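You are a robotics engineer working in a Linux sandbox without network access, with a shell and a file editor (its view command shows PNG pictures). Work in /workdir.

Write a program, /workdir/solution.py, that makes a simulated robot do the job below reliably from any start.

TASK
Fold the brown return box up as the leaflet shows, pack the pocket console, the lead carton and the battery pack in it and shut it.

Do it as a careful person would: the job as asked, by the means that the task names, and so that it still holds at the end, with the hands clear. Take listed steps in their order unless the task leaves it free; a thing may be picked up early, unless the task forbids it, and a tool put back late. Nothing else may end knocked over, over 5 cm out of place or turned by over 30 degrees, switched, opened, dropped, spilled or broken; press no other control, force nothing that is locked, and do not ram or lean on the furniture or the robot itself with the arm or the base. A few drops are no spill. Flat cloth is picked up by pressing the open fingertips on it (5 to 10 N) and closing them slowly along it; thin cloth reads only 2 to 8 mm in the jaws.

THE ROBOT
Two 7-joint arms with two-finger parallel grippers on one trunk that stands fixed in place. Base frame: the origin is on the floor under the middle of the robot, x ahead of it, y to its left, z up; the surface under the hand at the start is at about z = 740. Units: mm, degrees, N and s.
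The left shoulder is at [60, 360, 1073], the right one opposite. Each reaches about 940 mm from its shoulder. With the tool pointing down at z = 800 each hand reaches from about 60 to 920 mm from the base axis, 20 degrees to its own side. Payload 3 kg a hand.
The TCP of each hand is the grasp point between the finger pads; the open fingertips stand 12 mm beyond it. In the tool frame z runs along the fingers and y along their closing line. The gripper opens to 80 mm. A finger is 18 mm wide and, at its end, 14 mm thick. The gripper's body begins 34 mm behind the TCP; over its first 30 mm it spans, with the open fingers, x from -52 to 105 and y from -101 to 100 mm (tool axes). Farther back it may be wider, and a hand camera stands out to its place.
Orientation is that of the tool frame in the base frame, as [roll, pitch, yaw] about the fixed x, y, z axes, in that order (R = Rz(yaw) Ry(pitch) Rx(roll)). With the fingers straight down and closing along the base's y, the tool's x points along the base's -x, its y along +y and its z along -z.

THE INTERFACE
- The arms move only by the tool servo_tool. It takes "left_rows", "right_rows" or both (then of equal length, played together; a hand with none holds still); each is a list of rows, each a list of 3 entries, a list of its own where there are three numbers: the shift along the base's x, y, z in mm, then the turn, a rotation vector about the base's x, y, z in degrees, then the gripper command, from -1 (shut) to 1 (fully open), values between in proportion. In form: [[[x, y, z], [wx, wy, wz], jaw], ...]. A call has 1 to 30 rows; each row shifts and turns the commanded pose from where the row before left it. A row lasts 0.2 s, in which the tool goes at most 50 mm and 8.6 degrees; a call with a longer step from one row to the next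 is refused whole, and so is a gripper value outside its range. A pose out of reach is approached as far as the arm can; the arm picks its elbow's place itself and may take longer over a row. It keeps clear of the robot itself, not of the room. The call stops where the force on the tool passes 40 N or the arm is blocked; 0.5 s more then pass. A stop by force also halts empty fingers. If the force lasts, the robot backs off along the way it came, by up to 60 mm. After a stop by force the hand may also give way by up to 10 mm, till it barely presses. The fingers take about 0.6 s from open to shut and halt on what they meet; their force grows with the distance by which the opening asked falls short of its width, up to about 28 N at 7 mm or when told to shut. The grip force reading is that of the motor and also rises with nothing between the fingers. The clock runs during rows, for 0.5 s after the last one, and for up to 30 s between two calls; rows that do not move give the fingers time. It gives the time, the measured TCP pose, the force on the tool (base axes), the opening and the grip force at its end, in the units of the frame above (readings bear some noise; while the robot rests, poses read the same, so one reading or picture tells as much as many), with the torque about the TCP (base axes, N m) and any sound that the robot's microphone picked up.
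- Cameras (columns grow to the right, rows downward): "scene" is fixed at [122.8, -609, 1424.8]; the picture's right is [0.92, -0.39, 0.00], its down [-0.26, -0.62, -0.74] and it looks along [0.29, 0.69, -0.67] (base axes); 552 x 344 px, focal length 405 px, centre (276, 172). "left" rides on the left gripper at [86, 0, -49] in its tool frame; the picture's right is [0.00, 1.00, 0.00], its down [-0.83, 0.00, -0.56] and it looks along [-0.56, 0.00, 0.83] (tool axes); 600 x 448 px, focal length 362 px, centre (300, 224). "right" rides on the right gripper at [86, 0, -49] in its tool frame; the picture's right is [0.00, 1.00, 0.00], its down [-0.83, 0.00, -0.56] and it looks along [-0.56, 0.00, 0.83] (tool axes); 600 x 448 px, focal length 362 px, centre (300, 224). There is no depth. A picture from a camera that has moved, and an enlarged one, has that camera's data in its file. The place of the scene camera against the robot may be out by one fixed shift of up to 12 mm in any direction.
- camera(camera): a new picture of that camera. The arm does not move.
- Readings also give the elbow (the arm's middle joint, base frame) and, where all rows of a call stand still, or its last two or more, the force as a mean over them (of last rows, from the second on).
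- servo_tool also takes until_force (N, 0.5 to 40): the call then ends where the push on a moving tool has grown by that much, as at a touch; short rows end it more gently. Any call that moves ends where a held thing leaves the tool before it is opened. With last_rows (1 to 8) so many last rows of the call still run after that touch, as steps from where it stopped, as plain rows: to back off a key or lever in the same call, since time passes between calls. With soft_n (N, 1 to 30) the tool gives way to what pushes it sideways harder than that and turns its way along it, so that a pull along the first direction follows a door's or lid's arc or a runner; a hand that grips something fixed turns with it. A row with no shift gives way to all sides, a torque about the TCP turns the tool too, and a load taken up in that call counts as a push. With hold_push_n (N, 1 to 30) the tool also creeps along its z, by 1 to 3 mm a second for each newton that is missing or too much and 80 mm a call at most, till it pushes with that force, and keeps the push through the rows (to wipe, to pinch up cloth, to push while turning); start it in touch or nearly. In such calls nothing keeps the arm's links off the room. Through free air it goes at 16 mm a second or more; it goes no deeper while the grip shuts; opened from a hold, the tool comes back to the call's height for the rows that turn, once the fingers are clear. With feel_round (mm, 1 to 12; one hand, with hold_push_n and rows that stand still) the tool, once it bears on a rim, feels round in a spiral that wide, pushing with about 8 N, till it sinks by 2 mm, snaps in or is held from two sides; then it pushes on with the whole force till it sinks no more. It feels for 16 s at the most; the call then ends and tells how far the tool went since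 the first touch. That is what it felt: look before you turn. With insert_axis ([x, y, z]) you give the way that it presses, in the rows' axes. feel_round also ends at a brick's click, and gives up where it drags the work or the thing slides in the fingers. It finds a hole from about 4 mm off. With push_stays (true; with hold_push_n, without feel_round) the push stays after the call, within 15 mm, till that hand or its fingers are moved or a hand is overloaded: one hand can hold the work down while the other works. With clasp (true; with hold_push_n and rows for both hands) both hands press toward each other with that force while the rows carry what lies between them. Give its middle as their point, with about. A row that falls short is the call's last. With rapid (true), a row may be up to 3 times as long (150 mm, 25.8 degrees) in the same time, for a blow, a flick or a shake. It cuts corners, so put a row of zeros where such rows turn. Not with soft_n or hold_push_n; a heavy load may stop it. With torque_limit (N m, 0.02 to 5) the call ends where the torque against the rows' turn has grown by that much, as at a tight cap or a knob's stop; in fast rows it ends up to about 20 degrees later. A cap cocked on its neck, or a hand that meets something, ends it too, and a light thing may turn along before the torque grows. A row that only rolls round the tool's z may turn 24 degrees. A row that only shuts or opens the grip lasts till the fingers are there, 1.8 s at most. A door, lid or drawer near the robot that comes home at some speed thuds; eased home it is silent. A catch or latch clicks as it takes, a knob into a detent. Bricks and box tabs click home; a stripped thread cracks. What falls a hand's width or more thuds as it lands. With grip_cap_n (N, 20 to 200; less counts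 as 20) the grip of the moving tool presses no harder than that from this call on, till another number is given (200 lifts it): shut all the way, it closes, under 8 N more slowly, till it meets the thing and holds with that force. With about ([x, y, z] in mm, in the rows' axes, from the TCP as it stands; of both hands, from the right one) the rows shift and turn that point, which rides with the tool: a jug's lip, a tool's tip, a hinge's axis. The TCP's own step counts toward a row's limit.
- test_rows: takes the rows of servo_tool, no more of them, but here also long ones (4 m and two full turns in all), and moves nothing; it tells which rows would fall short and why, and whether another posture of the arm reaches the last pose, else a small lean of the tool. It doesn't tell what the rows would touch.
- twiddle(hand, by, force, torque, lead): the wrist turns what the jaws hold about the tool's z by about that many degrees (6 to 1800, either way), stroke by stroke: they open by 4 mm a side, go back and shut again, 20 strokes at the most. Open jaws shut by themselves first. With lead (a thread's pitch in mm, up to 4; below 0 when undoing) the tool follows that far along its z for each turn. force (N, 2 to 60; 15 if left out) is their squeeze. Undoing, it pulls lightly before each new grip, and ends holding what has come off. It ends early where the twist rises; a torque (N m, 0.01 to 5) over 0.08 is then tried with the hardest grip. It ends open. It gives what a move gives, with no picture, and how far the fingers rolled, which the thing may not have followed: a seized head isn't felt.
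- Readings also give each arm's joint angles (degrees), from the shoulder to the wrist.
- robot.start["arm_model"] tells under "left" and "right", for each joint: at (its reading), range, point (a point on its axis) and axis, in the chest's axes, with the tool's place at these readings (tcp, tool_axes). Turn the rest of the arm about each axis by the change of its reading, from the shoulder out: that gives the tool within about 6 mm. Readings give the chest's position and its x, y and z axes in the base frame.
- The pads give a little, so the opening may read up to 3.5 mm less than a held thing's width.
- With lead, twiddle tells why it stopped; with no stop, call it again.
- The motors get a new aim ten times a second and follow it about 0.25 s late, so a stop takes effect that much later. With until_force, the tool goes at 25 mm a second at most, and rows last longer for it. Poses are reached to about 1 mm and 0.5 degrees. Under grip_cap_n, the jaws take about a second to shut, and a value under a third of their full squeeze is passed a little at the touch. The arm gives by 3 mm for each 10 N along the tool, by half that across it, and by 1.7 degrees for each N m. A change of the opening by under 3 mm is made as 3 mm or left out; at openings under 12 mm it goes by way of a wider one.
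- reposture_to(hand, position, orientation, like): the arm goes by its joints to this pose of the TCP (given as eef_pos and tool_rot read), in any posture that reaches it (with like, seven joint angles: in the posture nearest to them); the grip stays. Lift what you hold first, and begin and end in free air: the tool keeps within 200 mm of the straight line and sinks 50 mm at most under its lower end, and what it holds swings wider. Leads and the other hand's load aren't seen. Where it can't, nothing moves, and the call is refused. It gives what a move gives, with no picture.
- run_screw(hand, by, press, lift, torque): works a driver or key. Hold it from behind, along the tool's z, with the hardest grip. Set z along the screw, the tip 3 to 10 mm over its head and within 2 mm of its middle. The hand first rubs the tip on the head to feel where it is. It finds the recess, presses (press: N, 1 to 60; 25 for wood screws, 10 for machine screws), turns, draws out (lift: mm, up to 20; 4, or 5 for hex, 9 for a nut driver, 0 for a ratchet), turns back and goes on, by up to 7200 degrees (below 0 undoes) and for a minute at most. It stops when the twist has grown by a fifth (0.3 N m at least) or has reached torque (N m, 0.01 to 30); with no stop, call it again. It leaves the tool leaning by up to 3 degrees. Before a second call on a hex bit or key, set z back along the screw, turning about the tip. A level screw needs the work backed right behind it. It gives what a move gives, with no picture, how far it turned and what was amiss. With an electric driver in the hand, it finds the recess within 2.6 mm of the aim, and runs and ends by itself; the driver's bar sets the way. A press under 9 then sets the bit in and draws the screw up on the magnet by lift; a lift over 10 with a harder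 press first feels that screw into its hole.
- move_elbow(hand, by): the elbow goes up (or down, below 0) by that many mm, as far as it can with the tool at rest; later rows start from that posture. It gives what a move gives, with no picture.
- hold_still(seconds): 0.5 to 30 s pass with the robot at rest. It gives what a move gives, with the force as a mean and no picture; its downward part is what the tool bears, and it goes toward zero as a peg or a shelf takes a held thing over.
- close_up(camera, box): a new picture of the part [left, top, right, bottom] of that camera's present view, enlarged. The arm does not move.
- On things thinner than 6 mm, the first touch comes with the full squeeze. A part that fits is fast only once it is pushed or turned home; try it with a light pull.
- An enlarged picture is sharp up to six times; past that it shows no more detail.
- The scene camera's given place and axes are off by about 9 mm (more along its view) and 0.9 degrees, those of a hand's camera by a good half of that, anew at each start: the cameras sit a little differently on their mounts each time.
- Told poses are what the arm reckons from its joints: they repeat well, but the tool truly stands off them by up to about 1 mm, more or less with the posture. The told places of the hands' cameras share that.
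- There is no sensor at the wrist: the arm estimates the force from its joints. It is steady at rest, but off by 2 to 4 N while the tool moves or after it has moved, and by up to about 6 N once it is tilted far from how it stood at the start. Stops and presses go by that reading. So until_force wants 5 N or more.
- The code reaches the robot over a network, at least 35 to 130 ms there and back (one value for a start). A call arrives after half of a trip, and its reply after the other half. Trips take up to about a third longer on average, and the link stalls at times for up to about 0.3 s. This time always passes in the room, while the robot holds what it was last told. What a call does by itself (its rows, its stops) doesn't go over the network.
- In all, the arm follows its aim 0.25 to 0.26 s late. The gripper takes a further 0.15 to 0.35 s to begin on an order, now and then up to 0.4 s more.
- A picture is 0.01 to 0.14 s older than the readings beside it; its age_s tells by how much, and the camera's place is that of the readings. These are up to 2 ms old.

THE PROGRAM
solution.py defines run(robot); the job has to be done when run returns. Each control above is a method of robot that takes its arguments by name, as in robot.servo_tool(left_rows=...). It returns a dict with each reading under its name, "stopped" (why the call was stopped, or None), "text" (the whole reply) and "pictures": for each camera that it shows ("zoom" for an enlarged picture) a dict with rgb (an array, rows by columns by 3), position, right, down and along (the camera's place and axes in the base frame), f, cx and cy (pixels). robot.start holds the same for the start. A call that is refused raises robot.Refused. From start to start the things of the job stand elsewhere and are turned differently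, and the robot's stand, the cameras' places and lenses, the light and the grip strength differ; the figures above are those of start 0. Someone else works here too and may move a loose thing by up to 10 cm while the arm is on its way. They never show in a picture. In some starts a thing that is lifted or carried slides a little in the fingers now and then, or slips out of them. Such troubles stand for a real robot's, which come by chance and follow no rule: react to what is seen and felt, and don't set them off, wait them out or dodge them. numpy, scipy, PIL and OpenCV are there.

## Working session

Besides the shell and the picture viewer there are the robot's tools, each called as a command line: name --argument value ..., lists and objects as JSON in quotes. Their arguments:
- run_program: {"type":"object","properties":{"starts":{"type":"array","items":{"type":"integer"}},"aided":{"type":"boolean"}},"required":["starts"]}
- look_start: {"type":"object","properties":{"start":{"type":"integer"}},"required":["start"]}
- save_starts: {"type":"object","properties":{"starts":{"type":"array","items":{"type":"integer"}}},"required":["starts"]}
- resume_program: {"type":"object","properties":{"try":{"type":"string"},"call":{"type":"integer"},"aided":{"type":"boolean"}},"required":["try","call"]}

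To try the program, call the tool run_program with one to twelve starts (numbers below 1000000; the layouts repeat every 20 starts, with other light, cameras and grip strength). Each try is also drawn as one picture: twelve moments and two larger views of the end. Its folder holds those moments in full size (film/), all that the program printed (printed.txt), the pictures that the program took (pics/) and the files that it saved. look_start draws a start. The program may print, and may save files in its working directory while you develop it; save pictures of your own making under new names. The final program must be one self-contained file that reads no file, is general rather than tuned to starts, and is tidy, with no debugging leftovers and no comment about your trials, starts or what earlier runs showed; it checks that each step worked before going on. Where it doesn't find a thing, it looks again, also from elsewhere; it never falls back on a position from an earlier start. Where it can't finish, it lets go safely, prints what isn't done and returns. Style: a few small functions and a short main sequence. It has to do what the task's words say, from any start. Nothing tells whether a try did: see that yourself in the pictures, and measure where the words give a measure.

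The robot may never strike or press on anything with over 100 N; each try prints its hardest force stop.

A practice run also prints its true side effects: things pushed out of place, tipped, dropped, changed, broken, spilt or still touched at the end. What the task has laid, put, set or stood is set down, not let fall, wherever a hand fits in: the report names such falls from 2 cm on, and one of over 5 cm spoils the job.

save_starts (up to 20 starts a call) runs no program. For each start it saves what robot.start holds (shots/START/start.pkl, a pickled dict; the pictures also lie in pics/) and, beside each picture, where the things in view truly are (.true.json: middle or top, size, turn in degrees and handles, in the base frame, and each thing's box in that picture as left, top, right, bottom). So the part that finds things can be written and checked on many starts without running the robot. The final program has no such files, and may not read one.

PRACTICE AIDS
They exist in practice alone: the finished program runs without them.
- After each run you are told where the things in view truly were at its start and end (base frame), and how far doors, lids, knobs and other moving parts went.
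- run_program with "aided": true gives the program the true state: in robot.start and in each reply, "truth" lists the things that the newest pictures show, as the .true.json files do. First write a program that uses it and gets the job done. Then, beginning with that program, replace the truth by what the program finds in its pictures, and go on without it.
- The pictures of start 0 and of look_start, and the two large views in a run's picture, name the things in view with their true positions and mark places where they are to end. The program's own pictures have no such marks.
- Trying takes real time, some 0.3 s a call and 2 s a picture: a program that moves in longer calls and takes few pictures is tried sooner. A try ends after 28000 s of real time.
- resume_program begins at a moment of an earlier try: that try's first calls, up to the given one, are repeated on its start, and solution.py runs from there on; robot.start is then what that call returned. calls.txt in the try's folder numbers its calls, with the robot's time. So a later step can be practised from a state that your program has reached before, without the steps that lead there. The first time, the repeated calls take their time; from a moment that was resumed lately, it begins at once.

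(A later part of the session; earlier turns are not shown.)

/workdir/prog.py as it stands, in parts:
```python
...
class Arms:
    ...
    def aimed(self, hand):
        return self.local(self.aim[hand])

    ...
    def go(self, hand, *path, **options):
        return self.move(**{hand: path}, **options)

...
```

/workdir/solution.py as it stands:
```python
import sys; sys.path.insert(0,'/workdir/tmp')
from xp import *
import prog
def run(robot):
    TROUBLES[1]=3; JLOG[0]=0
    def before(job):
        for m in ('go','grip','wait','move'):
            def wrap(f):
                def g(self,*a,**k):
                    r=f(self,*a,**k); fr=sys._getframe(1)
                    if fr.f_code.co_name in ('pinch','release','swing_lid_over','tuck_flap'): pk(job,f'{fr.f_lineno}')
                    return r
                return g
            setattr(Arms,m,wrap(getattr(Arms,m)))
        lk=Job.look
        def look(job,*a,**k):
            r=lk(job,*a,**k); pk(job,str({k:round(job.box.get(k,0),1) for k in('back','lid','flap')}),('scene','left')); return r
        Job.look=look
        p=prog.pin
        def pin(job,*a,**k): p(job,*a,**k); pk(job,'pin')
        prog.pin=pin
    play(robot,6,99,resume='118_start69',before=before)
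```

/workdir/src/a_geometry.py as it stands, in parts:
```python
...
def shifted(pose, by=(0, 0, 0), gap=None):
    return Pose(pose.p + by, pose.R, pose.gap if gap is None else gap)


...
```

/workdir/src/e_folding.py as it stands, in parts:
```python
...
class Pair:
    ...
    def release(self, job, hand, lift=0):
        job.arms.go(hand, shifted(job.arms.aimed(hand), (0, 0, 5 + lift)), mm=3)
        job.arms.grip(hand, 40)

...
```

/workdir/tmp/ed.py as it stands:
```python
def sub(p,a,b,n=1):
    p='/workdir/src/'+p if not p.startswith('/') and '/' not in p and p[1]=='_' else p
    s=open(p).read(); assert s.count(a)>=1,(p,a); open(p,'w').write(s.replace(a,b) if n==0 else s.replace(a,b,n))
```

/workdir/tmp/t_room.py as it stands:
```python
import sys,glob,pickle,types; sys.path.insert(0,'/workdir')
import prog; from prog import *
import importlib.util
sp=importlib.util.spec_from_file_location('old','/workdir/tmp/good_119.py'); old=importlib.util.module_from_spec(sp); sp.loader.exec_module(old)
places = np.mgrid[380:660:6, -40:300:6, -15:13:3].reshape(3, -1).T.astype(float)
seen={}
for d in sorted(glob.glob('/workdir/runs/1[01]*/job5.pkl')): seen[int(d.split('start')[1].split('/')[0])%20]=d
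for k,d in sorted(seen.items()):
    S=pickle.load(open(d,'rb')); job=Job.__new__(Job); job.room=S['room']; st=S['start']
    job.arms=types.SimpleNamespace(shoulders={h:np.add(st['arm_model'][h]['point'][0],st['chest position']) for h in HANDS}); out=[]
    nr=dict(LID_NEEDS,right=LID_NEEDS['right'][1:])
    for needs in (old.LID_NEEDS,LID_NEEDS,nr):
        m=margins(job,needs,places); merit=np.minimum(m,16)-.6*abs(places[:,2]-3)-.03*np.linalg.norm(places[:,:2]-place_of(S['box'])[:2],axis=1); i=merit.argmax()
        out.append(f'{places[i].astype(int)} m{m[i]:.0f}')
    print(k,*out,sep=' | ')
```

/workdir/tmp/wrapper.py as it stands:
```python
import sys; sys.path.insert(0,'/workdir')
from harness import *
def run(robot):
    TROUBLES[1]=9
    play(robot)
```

```bash
cd /workdir && cat runs/128*/log.txt | cut -c1-200 | head -120; ls start0/pics; diff <(cat tmp/src_119/e_folding.py) src/e_folding.py
```

```text
== 6 fold the back wall and the flap from call 230
#254 (481,133,3) ns=90 fs=89 front=89 top=89 inner=90 back=3 lid=3 flap=58
#256 {'back': np.float64(3.8), 'lid': np.float64(2.7), 'flap': np.float64(58.9)} r:(-18,-36,231) F(1,-0,-2) o0  back=3 flap=58
== 7 fold the wings from call 256
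#261 pin l:(50,228,17) F(-8,-1,22) o30 r:(-19,-63,230) F(0,-1,-1) o0 base(-1,1,11) yaw-0 back~-18 lid=2 back=3 flap=58 nw=0 fw=0
#279 nw=32
#281 {'back': np.float64(4.7), 'lid': np.float64(2.7), 'flap': np.float64(58.9)} r:(-20,-67,230) F(0,-0,0) o0 base(-0,0,1) yaw-0 back~5 lid=4 flap=58 nw=32
#290 pin l:(104,220,119) F(-1,-1,-0) o79 r:(-45,179,18) F(-4,-6,21) o50 base(-0,1,13) yaw-0 back~-21 lid=2 back=4 flap=58 nw=32 fw=0
#307 back=6 fw=33(30)
#309 {'back': np.float64(6.7), 'lid': np.float64(2.7), 'flap': np.float64(58.9)} r:(-19,-66,230) F(1,-0,0) o0 base(-0,0,1) yaw0 back~7 lid=4 flap=58 nw=32
#317 pin l:(112,220,122) F(-1,-0,-1) o64 r:(-44,179,18) F(-3,-6,20) o50 base(-0,1,14) yaw0 back~-23 lid=2 back=6 flap=58 nw=32 fw=33
#329 fw=94
#331 {'back': np.float64(7.6), 'lid': np.float64(2.7), 'flap': np.float64(58.9)} r:(-18,-66,230) F(0,2,-0) o0 base(-0,1,1) yaw-0 back~7 lid=4 flap=58 fw=94
#335 756 l:(92,231,57) F(-1,0,-1) o3 r:(-18,-66,230) F(2,1,-1) o0 base(-0,-0,2) yaw-0 back~6 lid=4 back=7 flap=58 nw=32 fw=90
#337 758 l:(92,232,30) F(-1,2,2) o3 r:(-18,-66,230) F(2,1,-1) o0 base(0,-6,15) yaw-0 back~-24 lid=2 back=7 flap=58 nw=32 fw=90
#346 761 l:(92,231,57) F(-2,-0,-1) o3 r:(-136,194,113) F(-0,1,-1) o0 base(-1,-7,29) yaw-0 back~-40 lid=2 back=7 flap=58 nw=92 fw=81
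#348 762 l:(92,231,57) F(-2,-0,-1) o40 r:(-136,194,113) F(-0,1,-1) o0 base(0,-8,1) yaw-0 back~9 lid=5 back=8 flap=58 nw=92 fw=82
#352 (485,124,4) nw=92 fw=82
#354 {'back': np.float64(8.8), 'lid': np.float64(2.7), 'flap': np.float64(58.9)} r:(-19,-57,230) F(-1,-0,0) o0 base(-1,1,1) yaw-0 back~9 lid=5 flap=58 nw=92
#359 756 l:(112,221,126) F(-2,-1,-1) o64 r:(-92,177,53) F(1,1,-2) o3 base(-1,0,2) yaw-0 back~7 lid=5 back=8 flap=58 nw=90 fw=82
#361 758 l:(112,221,127) F(-2,-1,-1) o64 r:(-91,179,33) F(1,3,10) o3 base(2,-5,16) yaw-0 back~-26 lid=2 back=8 flap=58 nw=90 fw=82
#370 761 l:(91,220,116) F(-2,-1,-2) o64 r:(-92,177,52) F(1,1,-2) o3 base(1,-7,26) yaw-0 back~-37 lid=2 back=8 flap=58 nw=84 fw=97
#372 762 l:(91,220,116) F(-2,-1,-2) o64 r:(-91,177,52) F(1,1,-2) o40 base(1,-9,1) yaw1 back~10 lid=5 back=10 flap=58 nw=84 fw=97
#376 (488,114,5) nw=84 fw=97
#378 {'back': np.float64(10.3), 'lid': np.float64(2.7), 'flap': np.float64(58.9)} r:(-21,-56,230) F(0,0,1) o0  flap=58 nw=84 fw=97
#383 756 l:(112,220,129) F(-1,-1,-1) o64 r:(-91,178,56) F(1,1,-2) o3 base(1,2,2) yaw0 back~8 lid=5 back=10 flap=58 nw=90 fw=97
#385 758 l:(112,220,129) F(-1,-1,-1) o64 r:(-91,178,33) F(-0,1,12) o3 base(1,-6,17) yaw0 back~-27 lid=2 back=8 flap=58 nw=90 fw=97
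#388 756 l:(92,232,34) F(1,-0,-0) o3 r:(-91,178,33) F(-1,1,12) o3 base(1,-6,18) yaw0 back~-29 lid=2 back=8 flap=58 nw=90 fw=91
#390 758 l:(93,232,33) F(-1,-2,11) o3 r:(-91,178,33) F(-0,2,11) o3 base(1,-6,17) yaw0 back~-27 lid=2 back=8 flap=58 nw=90 fw=90
#392 761 l:(92,232,34) F(2,-0,-1) o3 r:(-91,178,33) F(-2,1,12) o3 base(1,-6,18) yaw0 back~-29 lid=2 back=8 flap=58 nw=90 fw=90
#394 762 l:(92,232,33) F(-2,-0,-1) o40 r:(-91,178,33) F(-1,1,13) o3 base(1,-6,17) yaw0 back~-27 lid=2 back=8 flap=58 nw=90 fw=90
#396 761 l:(92,232,33) F(-2,-0,-1) o40 r:(-92,177,55) F(1,2,-3) o3 base(2,-8,29) yaw0 back~-41 lid=2 back=8 flap=58 nw=83 fw=90
#398 762 l:(92,232,33) F(-2,-0,-1) o40 r:(-91,177,55) F(1,2,-3) o40 base(2,-10,5) yaw1 back~-3 lid=3 back=5 flap=58 nw=83 fw=90
#404 (492,103,6) fw=90
#406 {'back': np.float64(5.7), 'lid': np.float64(2.7), 'flap': np.float64(58.9)} r:(-22,-55,230) F(-1,-1,-1) o0  flap=58 nw=83 fw=90
#410 756 l:(91,231,52) F(-2,-0,-1) o3 r:(-22,-58,230) F(-0,1,-2) o0 base(-1,1,2) yaw0 back~4 lid=4 back=5 flap=58 nw=83 fw=90
#412 758 l:(92,233,30) F(-3,1,6) o3 r:(-22,-58,230) F(-0,1,-2) o0 base(-0,-3,14) yaw0 back~-23 lid=2 back=6 flap=58 nw=83 fw=90
#422 761 l:(91,232,52) F(-2,-0,-1) o3 r:(-136,193,113) F(-0,-1,-3) o0 base(-2,-4,24) yaw0 back~-33 lid=2 back=6 flap=58 nw=97 fw=84
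#424 762 l:(91,232,52) F(-2,-0,-1) o40 r:(-136,193,113) F(-0,-1,-3) o0 base(-1,-6,1) yaw0 back~8 lid=4 back=8 flap=58 nw=97 fw=84
#428 nw=97 fw=84
#430 {'back': np.float64(8.8), 'lid': np.float64(2.7), 'flap': np.float64(58.9)} r:(-18,-60,230) F(1,0,-0) o0 base(-1,0,1) yaw0 back~8 lid=4 flap=58 nw=97
== 8 raise the lid from call 430
#438 pin r:(-56,-52,68) F(-6,-1,21) o80  back=8 flap=58
#453 back=32 lid=7 flap=38
#455 {'back': np.float64(29.4), 'lid': np.float64(9.2), 'flap': np.float64(41.0)} r:(-18,-68,231) F(0,-2,-1) o0 base(-1,1,1) yaw0 back~32 lid=7 flap=38 nw=97 fw=84
== 9 pack the console, the carton and the battery from call 455
#459 
#461 {'back': np.float64(29.4), 'lid': np.float64(9.2), 'flap': np.float64(41.0)} r:(-18,-208,230) F(0,0,-1) o0 base(-0,0,1) yaw-0 back~32 lid=7 flap=38 nw=97 fw=84
#479 
#481 {'back': np.float64(29.4), 'lid': np.float64(9.2), 'flap': np.float64(41.0)} r:(-18,-207,230) F(-0,1,1) o0 base(-0,0,1) yaw-0 back~32 lid=7 flap=38 nw=97 fw=84
#499 
#501 {'back': np.float64(29.4), 'lid': np.float64(9.2), 'flap': np.float64(41.0)} r:(-17,-206,230) F(1,1,-0) o0 base(-0,0,1) yaw-0 back~32 lid=7 flap=38 nw=97 fw=84
#518 
#520 {'back': np.float64(29.4), 'lid': np.float64(9.2), 'flap': np.float64(41.0)} r:(-18,-207,231) F(-1,0,-1) o0 base(-0,0,1) yaw-0 back~32 lid=7 flap=38 nw=97 fw=84
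== 10 shut the lid from call 520
#527 pin r:(12,-80,66) F(-1,-0,20) o60  back=32 flap=38
#535 1184 l:(-9,243,90) F(-1,-2,-2) o0 r:(12,-80,66) F(1,0,21) o60 base(-0,0,1) yaw-0 back~32 lid=7 back=32 flap=38 nw=97 fw=84
#537 1185 l:(-10,123,166) F(-1,-1,-2) o0 r:(12,-79,66) F(0,0,21) o60 base(-0,0,1) yaw-0 back~71 lid=14 back=71 flap=38 nw=97 fw=84
#539 1186 l:(-10,132,94) F(-1,-2,-0) o80 r:(12,-80,66) F(-1,0,22) o60 base(-0,0,1) yaw-0 back~70 lid=14 back=70 flap=38 nw=97 fw=84
#541 1187 l:(-9,76,85) F(-2,1,-1) o80 r:(12,-79,66) F(-1,0,22) o60 base(-0,0,2) yaw-0 back~90 lid=24 back=90 nw=97 fw=84
#543 1188 l:(-9,52,74) F(-1,2,1) o80 r:(12,-79,66) F(-1,0,21) o60 base(-0,0,1) yaw-0 back~90 lid=62 back=90 flap=38 nw=97
#545 1195 l:(-9,52,74) F(-1,1,1) o80 r:(10,-81,74) F(-0,1,-0) o60 base(-0,0,1) yaw-0 back~91 lid=62 back=90 flap=38 nw=97
#547 1196 l:(-9,52,74) F(-2,1,2) o80 r:(9,-113,127) F(-2,-2,-1) o60 base(-0,0,1) yaw-0 back~91 lid=62 back=90 flap=38 nw=97 fw=87
#549 1197 l:(-9,53,74) F(-2,2,0) o80 r:(10,-73,88) F(-2,-6,-0) o60 base(-0,0,1) yaw-0 back~88 lid=65 back=88 flap=101 nw=97
#551 1199 l:(-9,50,72) F(-1,3,0) o80 r:(10,-75,80) F(-2,-4,1) o60 base(-0,0,1) yaw-0 back~88 lid=70 back=88 flap=101 nw=97
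#553 1199 l:(-9,48,70) F(-1,3,1) o80 r:(10,-77,72) F(-0,-3,1) o60 base(-0,0,1) yaw-0 back~88 lid=75 back=88 flap=98 nw=97
#555 1199 l:(-9,46,68) F(-2,3,3) o80 r:(10,-79,70) F(-0,-1,0) o60 base(-0,0,1) yaw-0 back~88 lid=78 back=88 flap=95 nw=97
#557 1200 l:(-10,46,68) F(-1,2,2) o80 r:(10,-124,90) F(-0,1,-1) o60 base(-0,-1,1) yaw-0 back~87 lid=79 back=88 flap=95 nw=97
#566 back=88 lid=94(108) fw=88 flap=86
#568 {'back': np.float64(88.0), 'lid': np.float64(108.5), 'flap': 88} r:(-18,-215,231) F(1,1,-0) o0  back=88 flap=86 nw=96 fw=88
== 11 end at call 568
000_left.json
000_left.png
000_right.json
000_right.png
000_scene.json
000_scene.png
69,70c69,71
<     def pinch(self, job, hand):
<         spot = (SIDE[hand] * self.crease, self.spots[hand] + 10 * SIDE[hand], self.length - 11)
---
>     def pinch(self, job, hand, lift=0):
>         """Holds an upright panel square and presses it down; its crease may stand off the table by lift."""
>         spot = (SIDE[hand] * self.crease, self.spots[hand] + 10 * SIDE[hand], self.length - 11 + lift)
72c73
<         job.arms.travel(height=88, **{hand: grip})
---
>         job.arms.travel(height=88 + lift, **{hand: grip})
75c76
<         job.arms.go(hand, shifted(grip, (0, 0, -5), 0), mm=3)
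---
>         job.arms.go(hand, shifted(grip, (0, 0, -5 - lift), 0), mm=3)
77,78c78,79
<     def release(self, job, hand):
<         job.arms.go(hand, shifted(job.arms.aimed(hand), (0, 0, 5)), mm=3)
---
>     def release(self, job, hand, lift=0):
>         job.arms.go(hand, shifted(job.arms.aimed(hand), (0, 0, 5 + lift)), mm=3)
81c82
<     def stand_up(self, job, seconds):
---
>     def stand_up(self, job, seconds, *parents):
91a93
>             lift = along_lid(job.box.get("back", 0), job.box.get("lid", 0), self.spots[other] - 127.5)[1] - 1.5
94c96
<                     job.arms.travel(left=finger.pose(self.length + 8, 90))
---
>                     job.arms.travel(left=finger.pose(self.length + 8, 90 + lift))
96c98
<                     self.pinch(job, other)
---
>                     self.pinch(job, other, lift)
108,109c110,111
<                     self.release(job, other)
<             job.look(*self.names.values(), v=self.spots["left"] / 2 + 60)
---
>                     self.release(job, other, lift)
>             job.look(*parents, *self.names.values(), v=self.spots["left"] / 2 + 60)
258,260c260,293
< def fold_flap(job):
<     def finger(roll=0):
<         return Finger("left", (-26, 270.5), 90, 44, tool(180, 13, roll), (-9, -14, 12))
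---
> def round_flap(back, lid, roll, gap=0, off=0):
>     """The left hand with its fingers round the flap, or so far off it."""
>     return Pose(np.array([-20, *along_lid(back, lid) + (30 + off) * unit(90 - roll)]), tool(180, 0, roll), gap)
> 
> 
> def tipped(pose, tilt):
>     """A pose on the box, as the box is tipped over its front edge."""
>     R, edge = turn([tilt, 0, 0]), np.array([0, -78, 0])
>     return Pose(edge + R @ (pose.p - edge), R @ pose.R, pose.gap)
> 
> 
> def take_flap(job):
>     """Tips the box by its front wall, so that the lid leaves the table, and takes the flap with the left hand."""
>     arms, hold = job.arms, Pose(np.array([0, -73, 30]), tool(), 0)
>     back, lid, flap = (job.box.get(name, 0) for name in ("back", "lid", "flap"))
>     roll = min(90 - back - lid - flap, 76)
>     arms.travel(right=shifted(hold, gap=40))
>     if arms.grip("right", 0) < 5:
>         raise Trouble("the front wall is not in the jaws")
>     arms.go("right", tipped(hold, 8), tipped(hold, 16), mm=10, deg=3)
>     arms.travel(height=200, left=tipped(round_flap(back, lid, roll, 70, 50), 16))
>     arms.go("left", tipped(round_flap(back, lid, roll, 70), 16), mm=15)
>     arms.grip("left", 0)
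>     stages = np.linspace((16, back, lid, roll), (0, 30, 3, 55), 9)
>     arms.move(left=[tipped(round_flap(*stage), tilt) for tilt, *stage in stages], right=[tipped(hold, tilt) for tilt, *_ in stages])
>     return hold
> 
> 
> def fold_back_wall_and_flap(job):
>     """Swings the back wall upright by the flap, then folds the flap over while laying the lid back on the table."""
>     def swing(start, end, count):
>         job.arms.go("left", *(round_flap(*stage) for stage in np.linspace(start, end, count)), mm=15, deg=4)
>         if job.arms.opening("left") < 1:
>             raise Trouble("the flap is not in the jaws")
262c295
<     for attempt in range(5):
---
>     for attempt in range(4):
264,272c297,308
<             pin(job, "right", 52, 182, LEANING["right"])
<             if job.box.get("flap", 0) < 11:
<                 pry_up(job.arms, finger(), .5 + .3 * attempt)
<             job.arms.travel(height=0, left=finger().pose(54, 60))
<             touch_down(job.arms, finger(), 3)
<             job.arms.go("left", *(finger(np.clip((angle - 55) / 2, 0, 20)).arc([angle], 7)[0] for angle in range(5, 116, 10)), mm=6)
<             job.arms.go("left", finger(20).pose(40, 50), finger(20).pose(60, 120), mm=15)
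<         job.look("flap", v=200)
<         if job.box["flap"] > 35:
---
>             hold = take_flap(job)
>             job.arms.go("right", hold._replace(R=tool(180, 0, 6)), deg=2)
>             swing((30, 3, 55), (90, 10, 28), 10)
>             swing((90, 10, 28), (30, 8, 52), 8)
>             job.arms.go("right", hold, deg=2)
>             swing((30, 8, 52), (0, 0, -26), 10)
>             swing((0, 0, -26), (0, 0, 22), 5)
>             job.arms.wait(4)
>             job.arms.grip("left", 40)
>             job.arms.grip("right", 40)
>         job.look("back", "lid", "flap", v=200)
>         if job.box["flap"] > 35 and job.box["back"] + job.box["lid"] < 15:
274c310
<     raise Trouble("the lid's flap does not stay up")
---
>     raise Trouble("the back wall and the flap are not creased")
280c316
<     Pair("wing", 91.5, 44, {"left": 222, "right": 187}, pins, far_tip, good=(84, 97)).stand_up(job, 6)
---
>     Pair("wing", 91.5, 44, {"left": 222, "right": 187}, pins, far_tip, good=(84, 97)).stand_up(job, 6, "back")
283,288c319
< def along_lid(back, lid, distance=143):
<     """The place (v, z) in the lid's card at a distance from its crease, for these two crease angles."""
<     return np.array([76.5, 1.5]) + 51 * unit(back) + distance * unit(back + lid)
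< 
< 
< def fold_back_wall(job):
---
> def raise_lid(job):
290,292d320
<     def pinch(back, lid, roll, gap=0):
<         return Pose(np.array([-20, *along_lid(back, lid) + 30 * unit(90 - roll)]), tool(180, 0, roll), gap)
< 
296,297c324,325
<             back, lid = job.box.get("back", 0), job.box.get("lid", 0)
<             astride = pinch(back, lid, 90 - back - lid - job.box["flap"], 28)._replace(R=tool(180, 0, 20 - back))
---
>             back, lid = job.box["back"], job.box["lid"]
>             astride = round_flap(back, lid, 90 - back - lid - job.box["flap"], 28)._replace(R=tool(180, 0, 20 - back))
301c329
<             arms.go("left", astride, pinch(back, lid, 22 - back)._replace(gap=28), mm=10)
---
>             arms.go("left", astride, round_flap(back, lid, 22 - back, 28), mm=10)
304c332
<             swing = [pinch(angle, min(angle / 4, 8), max(22 - .55 * angle, -12)) for angle in np.linspace(back + 5, 85, 12)]
---
>             swing = [round_flap(angle, min(angle / 4, 8), max(22 - .55 * angle, -12)) for angle in np.linspace(back + 5, 85, 12)]
309c337
<             arms.go("left", *(pinch(angle, 4, max(22 - .6 * angle, -12)) for angle in (70, 60, 50)), mm=15, deg=5)
---
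>             arms.go("left", *(round_flap(angle, 4, max(22 - .6 * angle, -12)) for angle in (70, 60, 50)), mm=15, deg=5)
316c344
<     raise Trouble("the back wall is not creased")
---
>     raise Trouble("the lid does not stay up")
```

```bash
cd /workdir && ls tmp | head -150; ls runs | head -8; ls runs/001*/ runs/001*/pics 2>/dev/null | head -30
```

```text
__pycache__
arm.py
c1.py
c2.py
col.py
e1.py
e2.py
e3.py
e4.py
e5.py
ed.py
geo.py
good_106.py
good_112.py
good_115.py
good_118.py
good_119.py
kin.py
kin2.py
lay.py
lay2.py
leaflet.png
lim.py
m.png
m2.png
mont.py
o.png
ortho.py
ov.py
p1.py
p2.py
p3.py
p4.py
p5.py
picsat.py
prof.py
scenes0.png
scenes1.png
spare.py
src_119
st.py
t.py
t_ear.py
t_look.py
t_room.py
v1.py
v2.py
v3.py
wrapper.py
xp.py
003_start0
004_start0
005_start18
006_start18
007_start5
008_start5
009_start5
010_start5
```

View /workdir/tmp/leaflet.png

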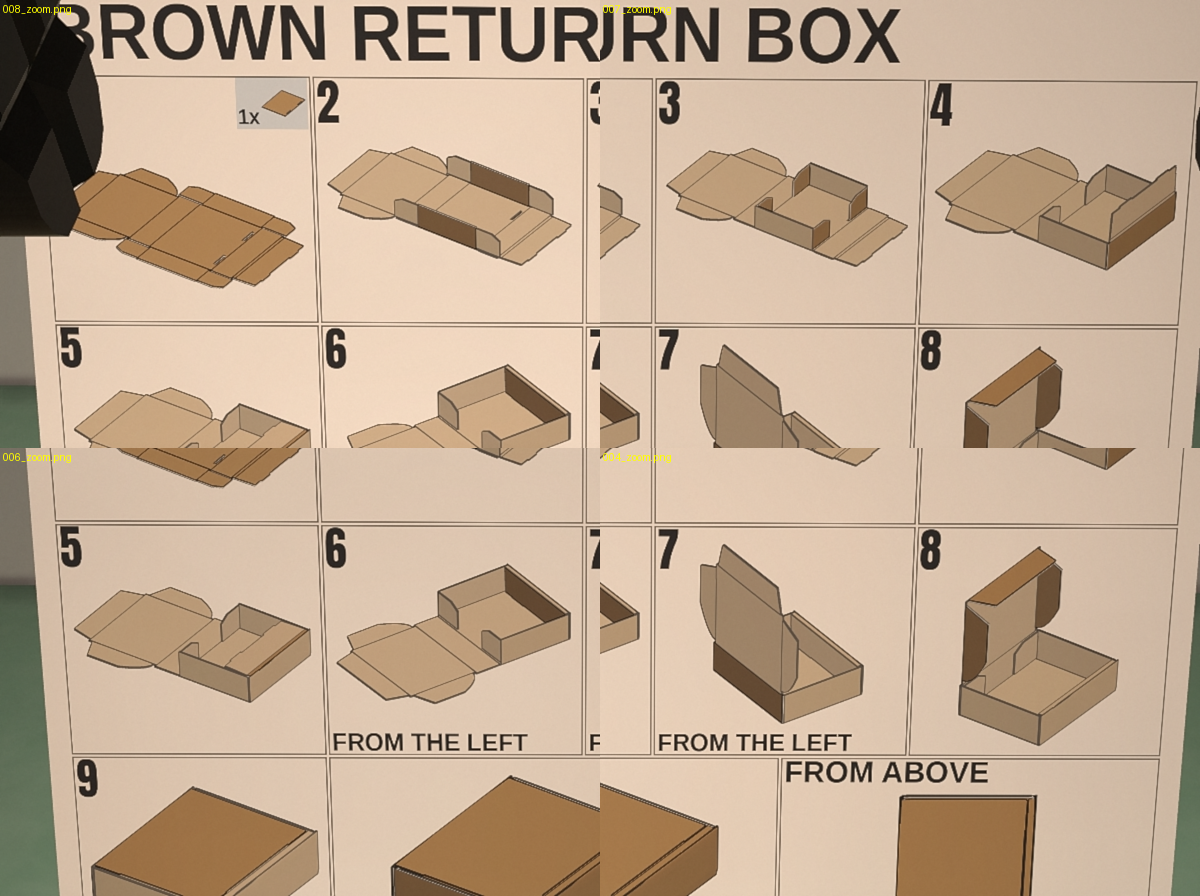

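```bash
cd /workdir && python3 - <<'E'
import sys; sys.path.insert(0,'tmp')
from ed import sub
sub('src/e_folding.py','''    def release(self, job, hand, lift=0):
        job.arms.go(hand, shifted(job.arms.aimed(hand), (0, 0, 5 + lift)), mm=3)''','''    def release(self, job, hand):
        job.arms.go(hand, shifted(job.arms.aimed(hand), (0, 0, 5)), mm=3)''')
sub('src/e_folding.py','self.release(job, other, lift)','self.release(job, other)')
E
./build.sh; sed -i 's/play(robot,6,99,/play(robot,6,9,/' solution.py; cat tmp/ed.py; cat build.sh
```

```text
def sub(p,a,b,n=1):
    p='/workdir/src/'+p if not p.startswith('/') and '/' not in p and p[1]=='_' else p
    s=open(p).read(); assert s.count(a)>=1,(p,a); open(p,'w').write(s.replace(a,b) if n==0 else s.replace(a,b,n))
#!/bin/bash
cd /workdir && cat src/[a-z]_*.py > prog.py
```

resume_program --try "118_start69" --call 229 --aided true

```text
start 69: the program ran to its end; ended at 771 s after 149 calls; force stops 0; side effects: none; picture: runs/129_start69/film.png
truly, at the start (base frame, mm): brown return box middle [436.0, 158.0, 741.0], turned 14.0 degrees; pocket console middle [562.0, -94.0, 757.0], turned 165.0 degrees; brown return box inside top [435.0, 160.0, 743.0], turned 14.0 degrees; lead carton middle [534.0, -179.0, 758.0], turned 158.0 degrees; battery pack middle [507.0, -260.0, 756.0], turned 168.0 degrees; order board middle [537.0, -170.0, 744.0], turned 162.0 degrees; yellow cloth middle [799.0, -264.0, 766.0], its own corners [[800.0, -282.0, 741.0], [791.0, -158.0, 741.0], [777.0, -343.0, 755.0], [820.0, -377.0, 741.0]], 20% lying open; brown return box inner wall middle [475.0, 4.0, 741.0], turned to 0.0 degrees (shut 90.0, open 0.0); brown return box right side middle [554.0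, 188.0, 741.0], turned to -0.0 degrees (shut 90.0, open 0.0); brown return box back wall middle [411.0, 257.0, 741.0], turned to -0.0 degrees (shut 90.0, open 0.0); brown return box right back ear middle [529.0, 287.0, 741.0], turned to 0.0 degrees (shut 90.0, open 0.0); brown return box wall top middle [468.0, 31.0, 741.0], turned to -0.0 degrees (shut 90.0, open 0.0); brown return box front wall middle [461.0, 59.0, 741.0], turned to -0.0 degrees (shut 90.0, open 0.0); brown return box right front ear middle [579.0, 89.0, 741.0], turned to -0.0 degrees (shut 90.0, open 0.0); red power lead middle [626.0, -474.0, 743.0]; brown return box left side middle [317.0, 128.0, 741.0], turned to -0.0 degrees (shut 90.0, open 0.0)
truly, at the end (base frame, mm): brown return box middle [486.0, 125.0, 741.0], turned 5.0 degrees; pocket console middle [562.0, -94.0, 757.0], turned 165.0 degrees; brown return box inside top [486.0, 126.0, 743.0], turned 5.0 degrees; lead carton middle [534.0, -179.0, 758.0], turned 158.0 degrees; battery pack middle [507.0, -260.0, 756.0], turned 168.0 degrees; brown return box lid flap middle [464.0, 359.0, 880.0], turned to 38.8 degrees (shut 90.0, open 0.0); brown return box wall top middle [493.0, 52.0, 793.0], turned to 89.5 degrees (shut 90.0, open 0.0); brown return box inner wall middle [492.0, 55.0, 767.0], turned to 89.7 degrees (shut 90.0, open 0.0); brown return box front wall middle [493.0, 48.0, 767.0], turned to 89.4 degrees (shut 90.0, open 0.0); brown return box left front ear middle [426.0, 45.0, 767.0], turned to 89.6 degrees (shut 90.0, open 0.0); brown return box lid middle [469.0, 299.0, 814.0], turned to 6.9 degrees (shut 90.0, open 0.0); brown return box left lid wing middle [380.0, 281.0, 831.0], turned to 92.6 degrees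 (shut 90.0, open 0.0); brown return box right lid wing middle [562.0, 298.0, 831.0], turned to 89.2 degrees (shut 90.0, open 0.0); brown return box left side middle [389.0, 116.0, 767.0], turned to 89.2 degrees (shut 90.0, open 0.0); brown return box right side middle [582.0, 134.0, 767.0], turned to 89.2 degrees (shut 90.0, open 0.0); brown return box left back ear middle [411.0, 194.0, 767.0], turned to 84.2 degrees (shut 90.0, open 0.0)
truly, parts that move: brown return box inner wall turns from 90 (shut) to 0 (open) degrees: 0 at the start, 0 to 90.2 on the way, 89.7 at the end; brown return box right side turns from 90 (shut) to 0 (open) degrees: -0 at the start, -0 to 89.7 on the way, 89.2 at the end; brown return box back wall turns from 90 (shut) to 0 (open) degrees: -0 at the start, -1.7 to 87.1 on the way, 32.3 at the end; brown return box right back ear turns from 90 (shut) to 0 (open) degrees: 0 at the start, 0 to 89.4 on the way, 83.7 at the end; brown return box wall top turns from 90 (shut) to 0 (open) degrees: -0 at the start, -0 to 92.4 on the way, 89.5 at the end; brown return box front wall turns from 90 (shut) to 0 (open) degrees: -0 at the start, -0 to 90.5 on the way, 89.4 at the end; brown return box right front ear turns from 90 (shut) to 0 (open) degrees: -0 at the start, -0 to 89.6 on the way, 89.6 at the end; brown return box left side turns from 90 (shut) to 0 (open) degrees: -0 at the start, -0 to 89.7 on the way, 89.2 at the end
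```

```bash
cd /workdir && ./l 200 60
```

```text
/workdir/runs/129_start69
== 6 fold the back wall and the flap from call 230
#254 (481,133,3) ns=90 fs=89 front=89 top=89 inner=90 back=3 lid=3 flap=58
#256 {'back': np.float64(3.6), 'lid': np.float64(2.5), 'flap': np.float64(58.9)} r:(-17,-37,230) F(1,-1,-2) o0  back=3 flap=58
== 7 fold the wings from call 256
#261 pin l:(50,228,17) F(-7,-2,19) o30 r:(-18,-62,230) F(1,-0,-2) o0 base(-1,1,11) yaw-0 back~-18 lid=2 back=3 flap=58 nw=0 fw=0
#279 nw=31
#281 {'back': np.float64(4.6), 'lid': np.float64(2.5), 'flap': np.float64(58.9)} r:(-19,-67,231) F(-0,0,-1) o0 base(-1,0,1) yaw-0 back~5 lid=4 flap=58 nw=31
#290 pin l:(104,220,119) F(-2,-0,-1) o79 r:(-46,179,18) F(-6,-6,21) o50 base(-1,1,12) yaw-0 back~-19 lid=2 back=4 flap=58 nw=31 fw=0
#306 back=6 fw=33
#308 {'back': np.float64(6.8), 'lid': np.float64(2.5), 'flap': np.float64(58.9)} r:(-19,-67,230) F(2,-0,-2) o0 base(-1,0,1) yaw0 back~7 lid=4 flap=58 nw=31
#316 pin l:(112,220,122) F(-1,-1,-0) o64 r:(-45,179,18) F(-5,-7,20) o50 base(-1,1,14) yaw0 back~-23 lid=2 back=6 flap=58 nw=31 fw=33
#329 fw=94
#331 {'back': np.float64(7.3), 'lid': np.float64(2.5), 'flap': np.float64(58.9)} r:(-17,-66,231) F(-1,-0,1) o0 base(-1,1,1) yaw0 back~7 lid=4 flap=58 fw=94
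#334 756 l:(92,232,56) F(-2,-1,-1) o3 r:(-18,-66,230) F(1,0,-2) o0 base(-0,-0,2) yaw0 back~6 lid=4 back=7 flap=58 nw=31 fw=90
#336 758 l:(92,233,29) F(-1,2,3) o3 r:(-18,-66,231) F(1,0,-2) o0 base(1,-5,15) yaw0 back~-24 lid=2 back=7 flap=58 nw=31 fw=90
#345 761 l:(92,232,32) F(-2,0,-1) o3 r:(-136,194,113) F(-0,1,-1) o0 base(0,-7,15) yaw0 back~-23 lid=2 back=7 flap=58 nw=93 fw=89
#347 762 l:(92,232,32) F(-2,0,-1) o40 r:(-136,194,113) F(-0,1,-1) o0 base(0,-9,5) yaw1 back~-3 lid=3 back=6 flap=58 nw=93 fw=89
#351 (486,124,5) nw=93 fw=89
#353 {'back': np.float64(6.0), 'lid': np.float64(2.5), 'flap': np.float64(58.9)} r:(-20,-56,230) F(1,-1,0) o0  flap=58 nw=93 fw=89
== 8 raise the lid from call 353
#361 pin r:(-55,-52,68) F(-5,-4,22) o79  back=6 flap=58 nw=93
#376 back=32 lid=7 flap=39
#378 {'back': np.float64(32.0), 'lid': np.float64(6.4), 'flap': np.float64(41.2)} r:(-18,-68,230) F(0,-0,-0) o0 base(-1,1,1) yaw-1 back~33 lid=7 flap=39 nw=93 fw=89
== 9 end at call 378
```

```bash
cd /workdir && cp tmp/wrapper.py solution.py && mkdir -p tmp/src_129 && cp src/*.py tmp/src_129/ && cp prog.py tmp/good_129.py && python3 tmp/t_room.py 2>&1 | tail -25
```

```text
0 | [434 164   3] m18 | [434 164   3] m18 | [434 164   3] m18
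1 | [482  38   3] m17 | [428  38   3] m21 | [428  38   3] m21
2 | [470 146   3] m16 | [470 146   3] m16 | [482 158   3] m18
3 | [560  80   3] m8 | [560  80   3] m8 | [566 110   3] m17
4 | [434 170   3] m17 | [434 170   3] m17 | [434 182   3] m17
5 | [458  68   3] m16 | [458  68   3] m16 | [458  68   3] m16
6 | [506  56   3] m41 | [506  56   3] m41 | [506  56   3] m41
7 | [524  98   3] m19 | [524  98   3] m19 | [530 134   3] m17
8 | [464 146   3] m17 | [464 146   3] m17 | [494 146   3] m16
9 | [482 134   3] m17 | [482 134   3] m17 | [482 158   3] m17
10 | [518  80   3] m36 | [518  80   3] m36 | [518  80   3] m44
11 | [524  98   3] m19 | [524  98   3] m19 | [530 134   3] m17
12 | [434 170   3] m17 | [434 170   3] m17 | [434 182   3] m16
13 | [434 170   3] m17 | [434 170   3] m17 | [434 182   3] m17
14 | [428 -16   3] m14 | [380  32   3] m18 | [380  32   3] m18
15 | [494 128   3] m16 | [494 128   3] m16 | [506 146   3] m18
16 | [458 116   3] m16 | [458 116   3] m16 | [458 116   3] m16
17 | [428  44   3] m9 | [380  68   3] m17 | [380  68   3] m17
18 | [524  98   3] m19 | [524  98   3] m19 | [530 134   3] m17
19 | [482 134   3] m17 | [482 134   3] m17 | [494 152   3] m18
```

run_program --starts '[1,14,17,3,72,25,38,8,30,16]' --aided true

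```text
start 1: the program ran to its end; ended at 965 s after 460 calls; force stops 1, the hardest at 40 N; side effects: none; picture: runs/130_start1/film.png
truly, at the start (base frame, mm): brown return box middle [436.0, 36.0, 741.0], turned 3.0 degrees; pocket console middle [572.0, -422.0, 757.0], turned -9.0 degrees; brown return box inside top [436.0, 38.0, 743.0], turned 3.0 degrees; lead carton middle [590.0, -334.0, 758.0], turned -16.0 degrees; battery pack middle [608.0, -251.0, 756.0], turned -6.0 degrees; order board middle [588.0, -344.0, 744.0], turned -12.0 degrees; brown return box back wall middle [431.0, 139.0, 741.0], turned to -0.0 degrees (shut 90.0, open 0.0); brown return box left side middle [314.0, 30.0, 741.0], turned to -0.0 degrees (shut 90.0, open 0.0); brown return box front wall middle [441.0, -66.0, 741.0], turned to -0.0 degrees (shut 90.0, open 0.0); brown return box left back ear middle [309.0, 132.0, 741.0], turned to 0.0 degrees (shut 90.0, open 0.0); brown return box wall top middle [443.0, -95.0, 741.0], turned to -0.0 degrees (shut 90.0, open 0.0); brown return box left front ear middle [319.0, -72.0, 741.0], turned to -0.0 degrees (shut 90.0, open 0.0); brown return box right side middle [558.0, 43.0, 741.0], turned to 0.0 degrees (shut 90.0, open 0.0); brown return box inner wall middle [444.0, -123.0, 741.0], turned to -0.0 degrees (shut 90.0, open 0.0); brown return box right back ear middle [553.0, 144.0, 741.0], turned to 0.0 degrees (shut 90.0, open 0.0); brown return box right front ear middle [563.0, -60.0, 741.0], turned to -0.0 degrees (shut 90.0, open 0.0)
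truly, at the end (base frame, mm): brown return box middle [433.0, 38.0, 741.0], turned 4.0 degrees; brown return box wall top middle [439.0, -36.0, 792.0], turned to 90.6 degrees (shut 90.0, open 0.0); brown return box lid middle [432.0, 45.0, 791.0], turned to 93.5 degrees (shut 90.0, open 0.0); brown return box front wall middle [439.0, -39.0, 767.0], turned to 89.4 degrees (shut 90.0, open 0.0); brown return box inner wall middle [438.0, -32.0, 767.0], turned to 88.6 degrees (shut 90.0, open 0.0); brown return box lid flap middle [438.0, -27.0, 769.0], turned to 86.2 degrees (shut 90.0, open 0.0); brown return box back wall middle [427.0, 115.0, 767.0], turned to 87.6 degrees (shut 90.0, open 0.0); brown return box left lid wing middle [341.0, 35.0, 772.0], turned to 91.2 degrees (shut 90.0, open 0.0); brown return box right lid wing middle [524.0, 49.0, 772.0], turned to 90.0 degrees (shut 90.0, open 0.0); brown return box left side middle [337.0, 30.0, 767.0], turned to 89.5 degrees (shut 90.0, open 0.0); brown return box right side middle [529.0, 45.0, 767.0], turned to 89.4 degrees (shut 90.0, open 0.0); order board middle [588.0, -344.0, 744.0], turned -12.0 degrees
truly, parts that move: brown return box back wall turns from 90 (shut) to 0 (open) degrees: -0 at the start, -1.7 to 90.5 on the way, 87.6 at the end; brown return box left side turns from 90 (shut) to 0 (open) degrees: -0 at the start, -0 to 148.2 on the way, 89.5 at the end; brown return box front wall turns from 90 (shut) to 0 (open) degrees: -0 at the start, -0.1 to 90.5 on the way, 89.4 at the end; brown return box left back ear turns from 90 (shut) to 0 (open) degrees: 0 at the start, -27.9 to 145.5 on the way, 89.4 at the end; brown return box wall top turns from 90 (shut) to 0 (open) degrees: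 -0 at the start, -0.2 to 93.5 on the way, 90.6 at the end; brown return box left front ear turns from 90 (shut) to 0 (open) degrees: -0 at the start, -27.8 to 144.7 on the way, 89.6 at the end; brown return box right side turns from 90 (shut) to 0 (open) degrees: 0 at the start, 0 to 153.9 on the way, 89.4 at the end; brown return box inner wall turns from 90 (shut) to 0 (open) degrees: -0 at the start, -0 to 109.8 on the way, 88.6 at the end

start 14: the program ran to its end; ended at 967 s after 474 calls; force stops 0; side effects: none; picture: runs/130_start14/film.png
truly, at the start (base frame, mm): brown return box middle [445.0, 69.0, 741.0], turned 27.0 degrees; pocket console middle [549.0, -270.0, 757.0], turned -177.0 degrees; brown return box inside top [444.0, 71.0, 743.0], turned 27.0 degrees; lead carton middle [549.0, -360.0, 758.0], turned 176.0 degrees; battery pack middle [549.0, -445.0, 756.0], turned -174.0 degrees; box leaflet middle [731.0, 131.0, 873.0], turned -87.0 degrees; order board middle [549.0, -350.0, 744.0], turned -180.0 degrees; brown return box right front ear middle [600.0, 32.0, 741.0], turned to -0.0 degrees (shut 90.0, open 0.0); brown return box right side middle [554.0, 124.0, 741.0], turned to 0.0 degrees (shut 90.0, open 0.0); brown return box wall top middle [504.0, -48.0, 741.0], turned to -0.0 degrees (shut 90.0, open 0.0); brown return box front wall middle [491.0, -22.0, 741.0], turned to -0.0 degrees (shut 90.0, open 0.0); brown return box inner wall middle [517.0, -73.0, 741.0], turned to -0.0 degrees (shut 90.0, open 0.0); brown return box right back ear middle [508.0, 215.0, 741.0], turned to 0.0 degrees (shut 90.0, open 0.0); yellow cloth middle [749.0, -413.0, 766.0], its own corners [[750.0, -431.0,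 741.0], [741.0, -308.0, 741.0], [727.0, -493.0, 755.0], [770.0, -527.0, 741.0]], 20% lying open; brown return box left front ear middle [382.0, -77.0, 741.0], turned to -0.0 degrees (shut 90.0, open 0.0); red power lead middle [577.0, -624.0, 743.0]
truly, at the end (base frame, mm): brown return box middle [381.0, 19.0, 741.0], turned 5.0 degrees; brown return box inside top [381.0, 21.0, 743.0], turned 5.0 degrees; brown return box wall top middle [387.0, -54.0, 792.0], turned to 92.2 degrees (shut 90.0, open 0.0); brown return box lid middle [380.0, 26.0, 791.0], turned to 93.7 degrees (shut 90.0, open 0.0); brown return box front wall middle [387.0, -58.0, 767.0], turned to 89.4 degrees (shut 90.0, open 0.0); brown return box inner wall middle [387.0, -50.0, 767.0], turned to 87.0 degrees (shut 90.0, open 0.0); brown return box lid flap middle [386.0, -46.0, 768.0], turned to 86.0 degrees (shut 90.0, open 0.0); brown return box back wall middle [375.0, 96.0, 767.0], turned to 87.6 degrees (shut 90.0, open 0.0); brown return box left lid wing middle [290.0, 16.0, 771.0], turned to 91.9 degrees (shut 90.0, open 0.0); brown return box right lid wing middle [473.0, 31.0, 771.0], turned to 89.3 degrees (shut 90.0, open 0.0); brown return box left side middle [285.0, 11.0, 767.0], turned to 89.5 degrees (shut 90.0, open 0.0); brown return box right side middle [477.0, 27.0, 767.0], turned to 89.5 degrees (shut 90.0, open 0.0); order board middle [549.0, -350.0, 744.0], turned -180.0 degrees; box leaflet middle [731.0, 131.0, 873.0], turned -87.0 degrees
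truly, parts that move: brown return box right front ear turns from 90 (shut) to 0 (open) degrees: -0 at the start, -57.1 to 145.2 on the way, 89.6 at the end; brown return box right side turns from 90 (shut) to 0 (open) degrees: 0 at the start, 0 to 154.2 on the way, 89.5 at the end; brown return box wall top turns from 90 (shut) to 0 (open) degrees: -0 at the start, -0.2 to 92.2 on the way, 92.2 at the end; brown return box front wall turns from 90 (shut) to 0 (open) degrees: -0 at the start, -0 to 90.5 on the way, 89.4 at the end; brown return box inner wall turns from 90 (shut) to 0 (open) degrees: -0 at the start, -0 to 109.9 on the way, 87 at the end; brown return box right back ear turns from 90 (shut) to 0 (open) degrees: 0 at the start, -54.6 to 145.1 on the way, 89.4 at the end; brown return box left front ear turns from 90 (shut) to 0 (open) degrees: -0 at the start, -27.8 to 145.3 on the way, 89.6 at the end; brown return box back wall turns from 90 (shut) to 0 (open) degrees: -0 at the start, -1.6 to 90.5 on the way, 87.6 at the end

start 17: the program ran to its end; ended at 938 s after 450 calls; force stops 1, the hardest at 40 N; side effects: none; picture: runs/130_start17/film.png
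truly, at the start (base frame, mm): brown return box middle [473.0, 99.0, 741.0], turned 9.0 degrees; pocket console middle [501.0, -320.0, 757.0], turned 56.0 degrees; brown return box inside top [473.0, 100.0, 743.0], turned 9.0 degrees; lead carton middle [429.0, -266.0, 758.0], turned 49.0 degrees; battery pack middle [362.0, -215.0, 756.0], turned 59.0 degrees; brown return box front wall middle [488.0, -3.0, 741.0], turned to -0.0 degrees (shut 90.0, open 0.0); brown return box wall top middle [492.0, -31.0, 741.0], turned to -0.0 degrees (shut 90.0, open 0.0); brown return box inner wall middle [497.0, -59.0, 741.0], turned to -0.0 degrees (shut 90.0, open 0.0); brown return box right front ear middle [609.0, 16.0, 741.0], turned to -0.0 degrees (shut 90.0, open 0.0); brown return box right side middle [594.0, 117.0, 741.0], turned to 0.0 degrees (shut 90.0, open 0.0); brown return box left front ear middle [367.0, -21.0, 741.0], turned to -0.0 degrees (shut 90.0, open 0.0); brown return box left side middle [352.0, 80.0, 741.0], turned to 0.0 degrees (shut 90.0, open 0.0); brown return box back wall middle [458.0, 200.0, 741.0], turned to -0.0 degrees (shut 90.0, open 0.0); brown return box right back ear middle [578.0, 217.0, 741.0], turned to 0.0 degrees (shut 90.0, open 0.0); brown return box left back ear middle [337.0, 181.0, 741.0], turned to 0.0 degrees (shut 90.0, open 0.0); order board middle [437.0, -272.0, 744.0], turned 53.0 degrees
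truly, at the end (base frame, mm): brown return box middle [381.0, 60.0, 741.0], turned 5.0 degrees; brown return box inside top [381.0, 62.0, 743.0], turned 5.0 degrees; brown return box wall top middle [387.0, -13.0, 792.0], turned to 94.9 degrees (shut 90.0, open 0.0); brown return box lid middle [380.0, 67.0, 790.0], turned to 94.1 degrees (shut 90.0, open 0.0); brown return box front wall middle [387.0, -16.0, 767.0], turned to 89.5 degrees (shut 90.0, open 0.0); brown return box inner wall middle [386.0, -9.0, 767.0], turned to 84.3 degrees (shut 90.0, open 0.0); brown return box lid flap middle [386.0, -5.0, 767.0], turned to 85.6 degrees (shut 90.0, open 0.0); order board middle [437.0, -272.0, 744.0], turned 53.0 degrees; brown return box back wall middle [375.0, 138.0, 767.0], turned to 87.6 degrees (shut 90.0, open 0.0); brown return box left lid wing middle [289.0, 58.0, 771.0], turned to 89.8 degrees (shut 90.0, open 0.0); brown return box right lid wing middle [472.0, 72.0, 771.0], turned to 89.9 degrees (shut 90.0, open 0.0); brown return box left side middle [285.0, 53.0, 767.0], turned to 89.8 degrees (shut 90.0, open 0.0); brown return box right side middle [477.0, 68.0, 767.0], turned to 89.8 degrees (shut 90.0, open 0.0); box leaflet middle [750.0, 179.0, 873.0], turned -73.0 degrees
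truly, parts that move: brown return box front wall turns from 90 (shut) to 0 (open) degrees: -0 at the start, -0.1 to 90.6 on the way, 89.5 at the end; brown return box wall top turns from 90 (shut) to 0 (open) degrees: -0 at the start, -0.1 to 94.9 on the way, 94.9 at the end; brown return box inner wall turns from 90 (shut) to 0 (open) degrees: -0 at the start, -0 to 109.4 on the way, 84.3 at the end; brown return box right front ear turns from 90 (shut) to 0 (open) degrees: -0 at the start, -56.9 to 145.1 on the way, 89.6 at the end; brown return box right side turns from 90 (shut) to 0 (open) degrees: 0 at the start, 0 to 154.1 on the way, 89.8 at the end; brown return box left front ear turns from 90 (shut) to 0 (open) degrees: -0 at the start, -27.3 to 145.4 on the way, 89.6 at the end; brown return box left side turns from 90 (shut) to 0 (open) degrees: 0 at the start, 0 to 147.6 on the way, 89.8 at the end; brown return box back wall turns from 90 (shut) to 0 (open) degrees: -0 at the start, -1.7 to 90.5 on the way, 87.6 at the end

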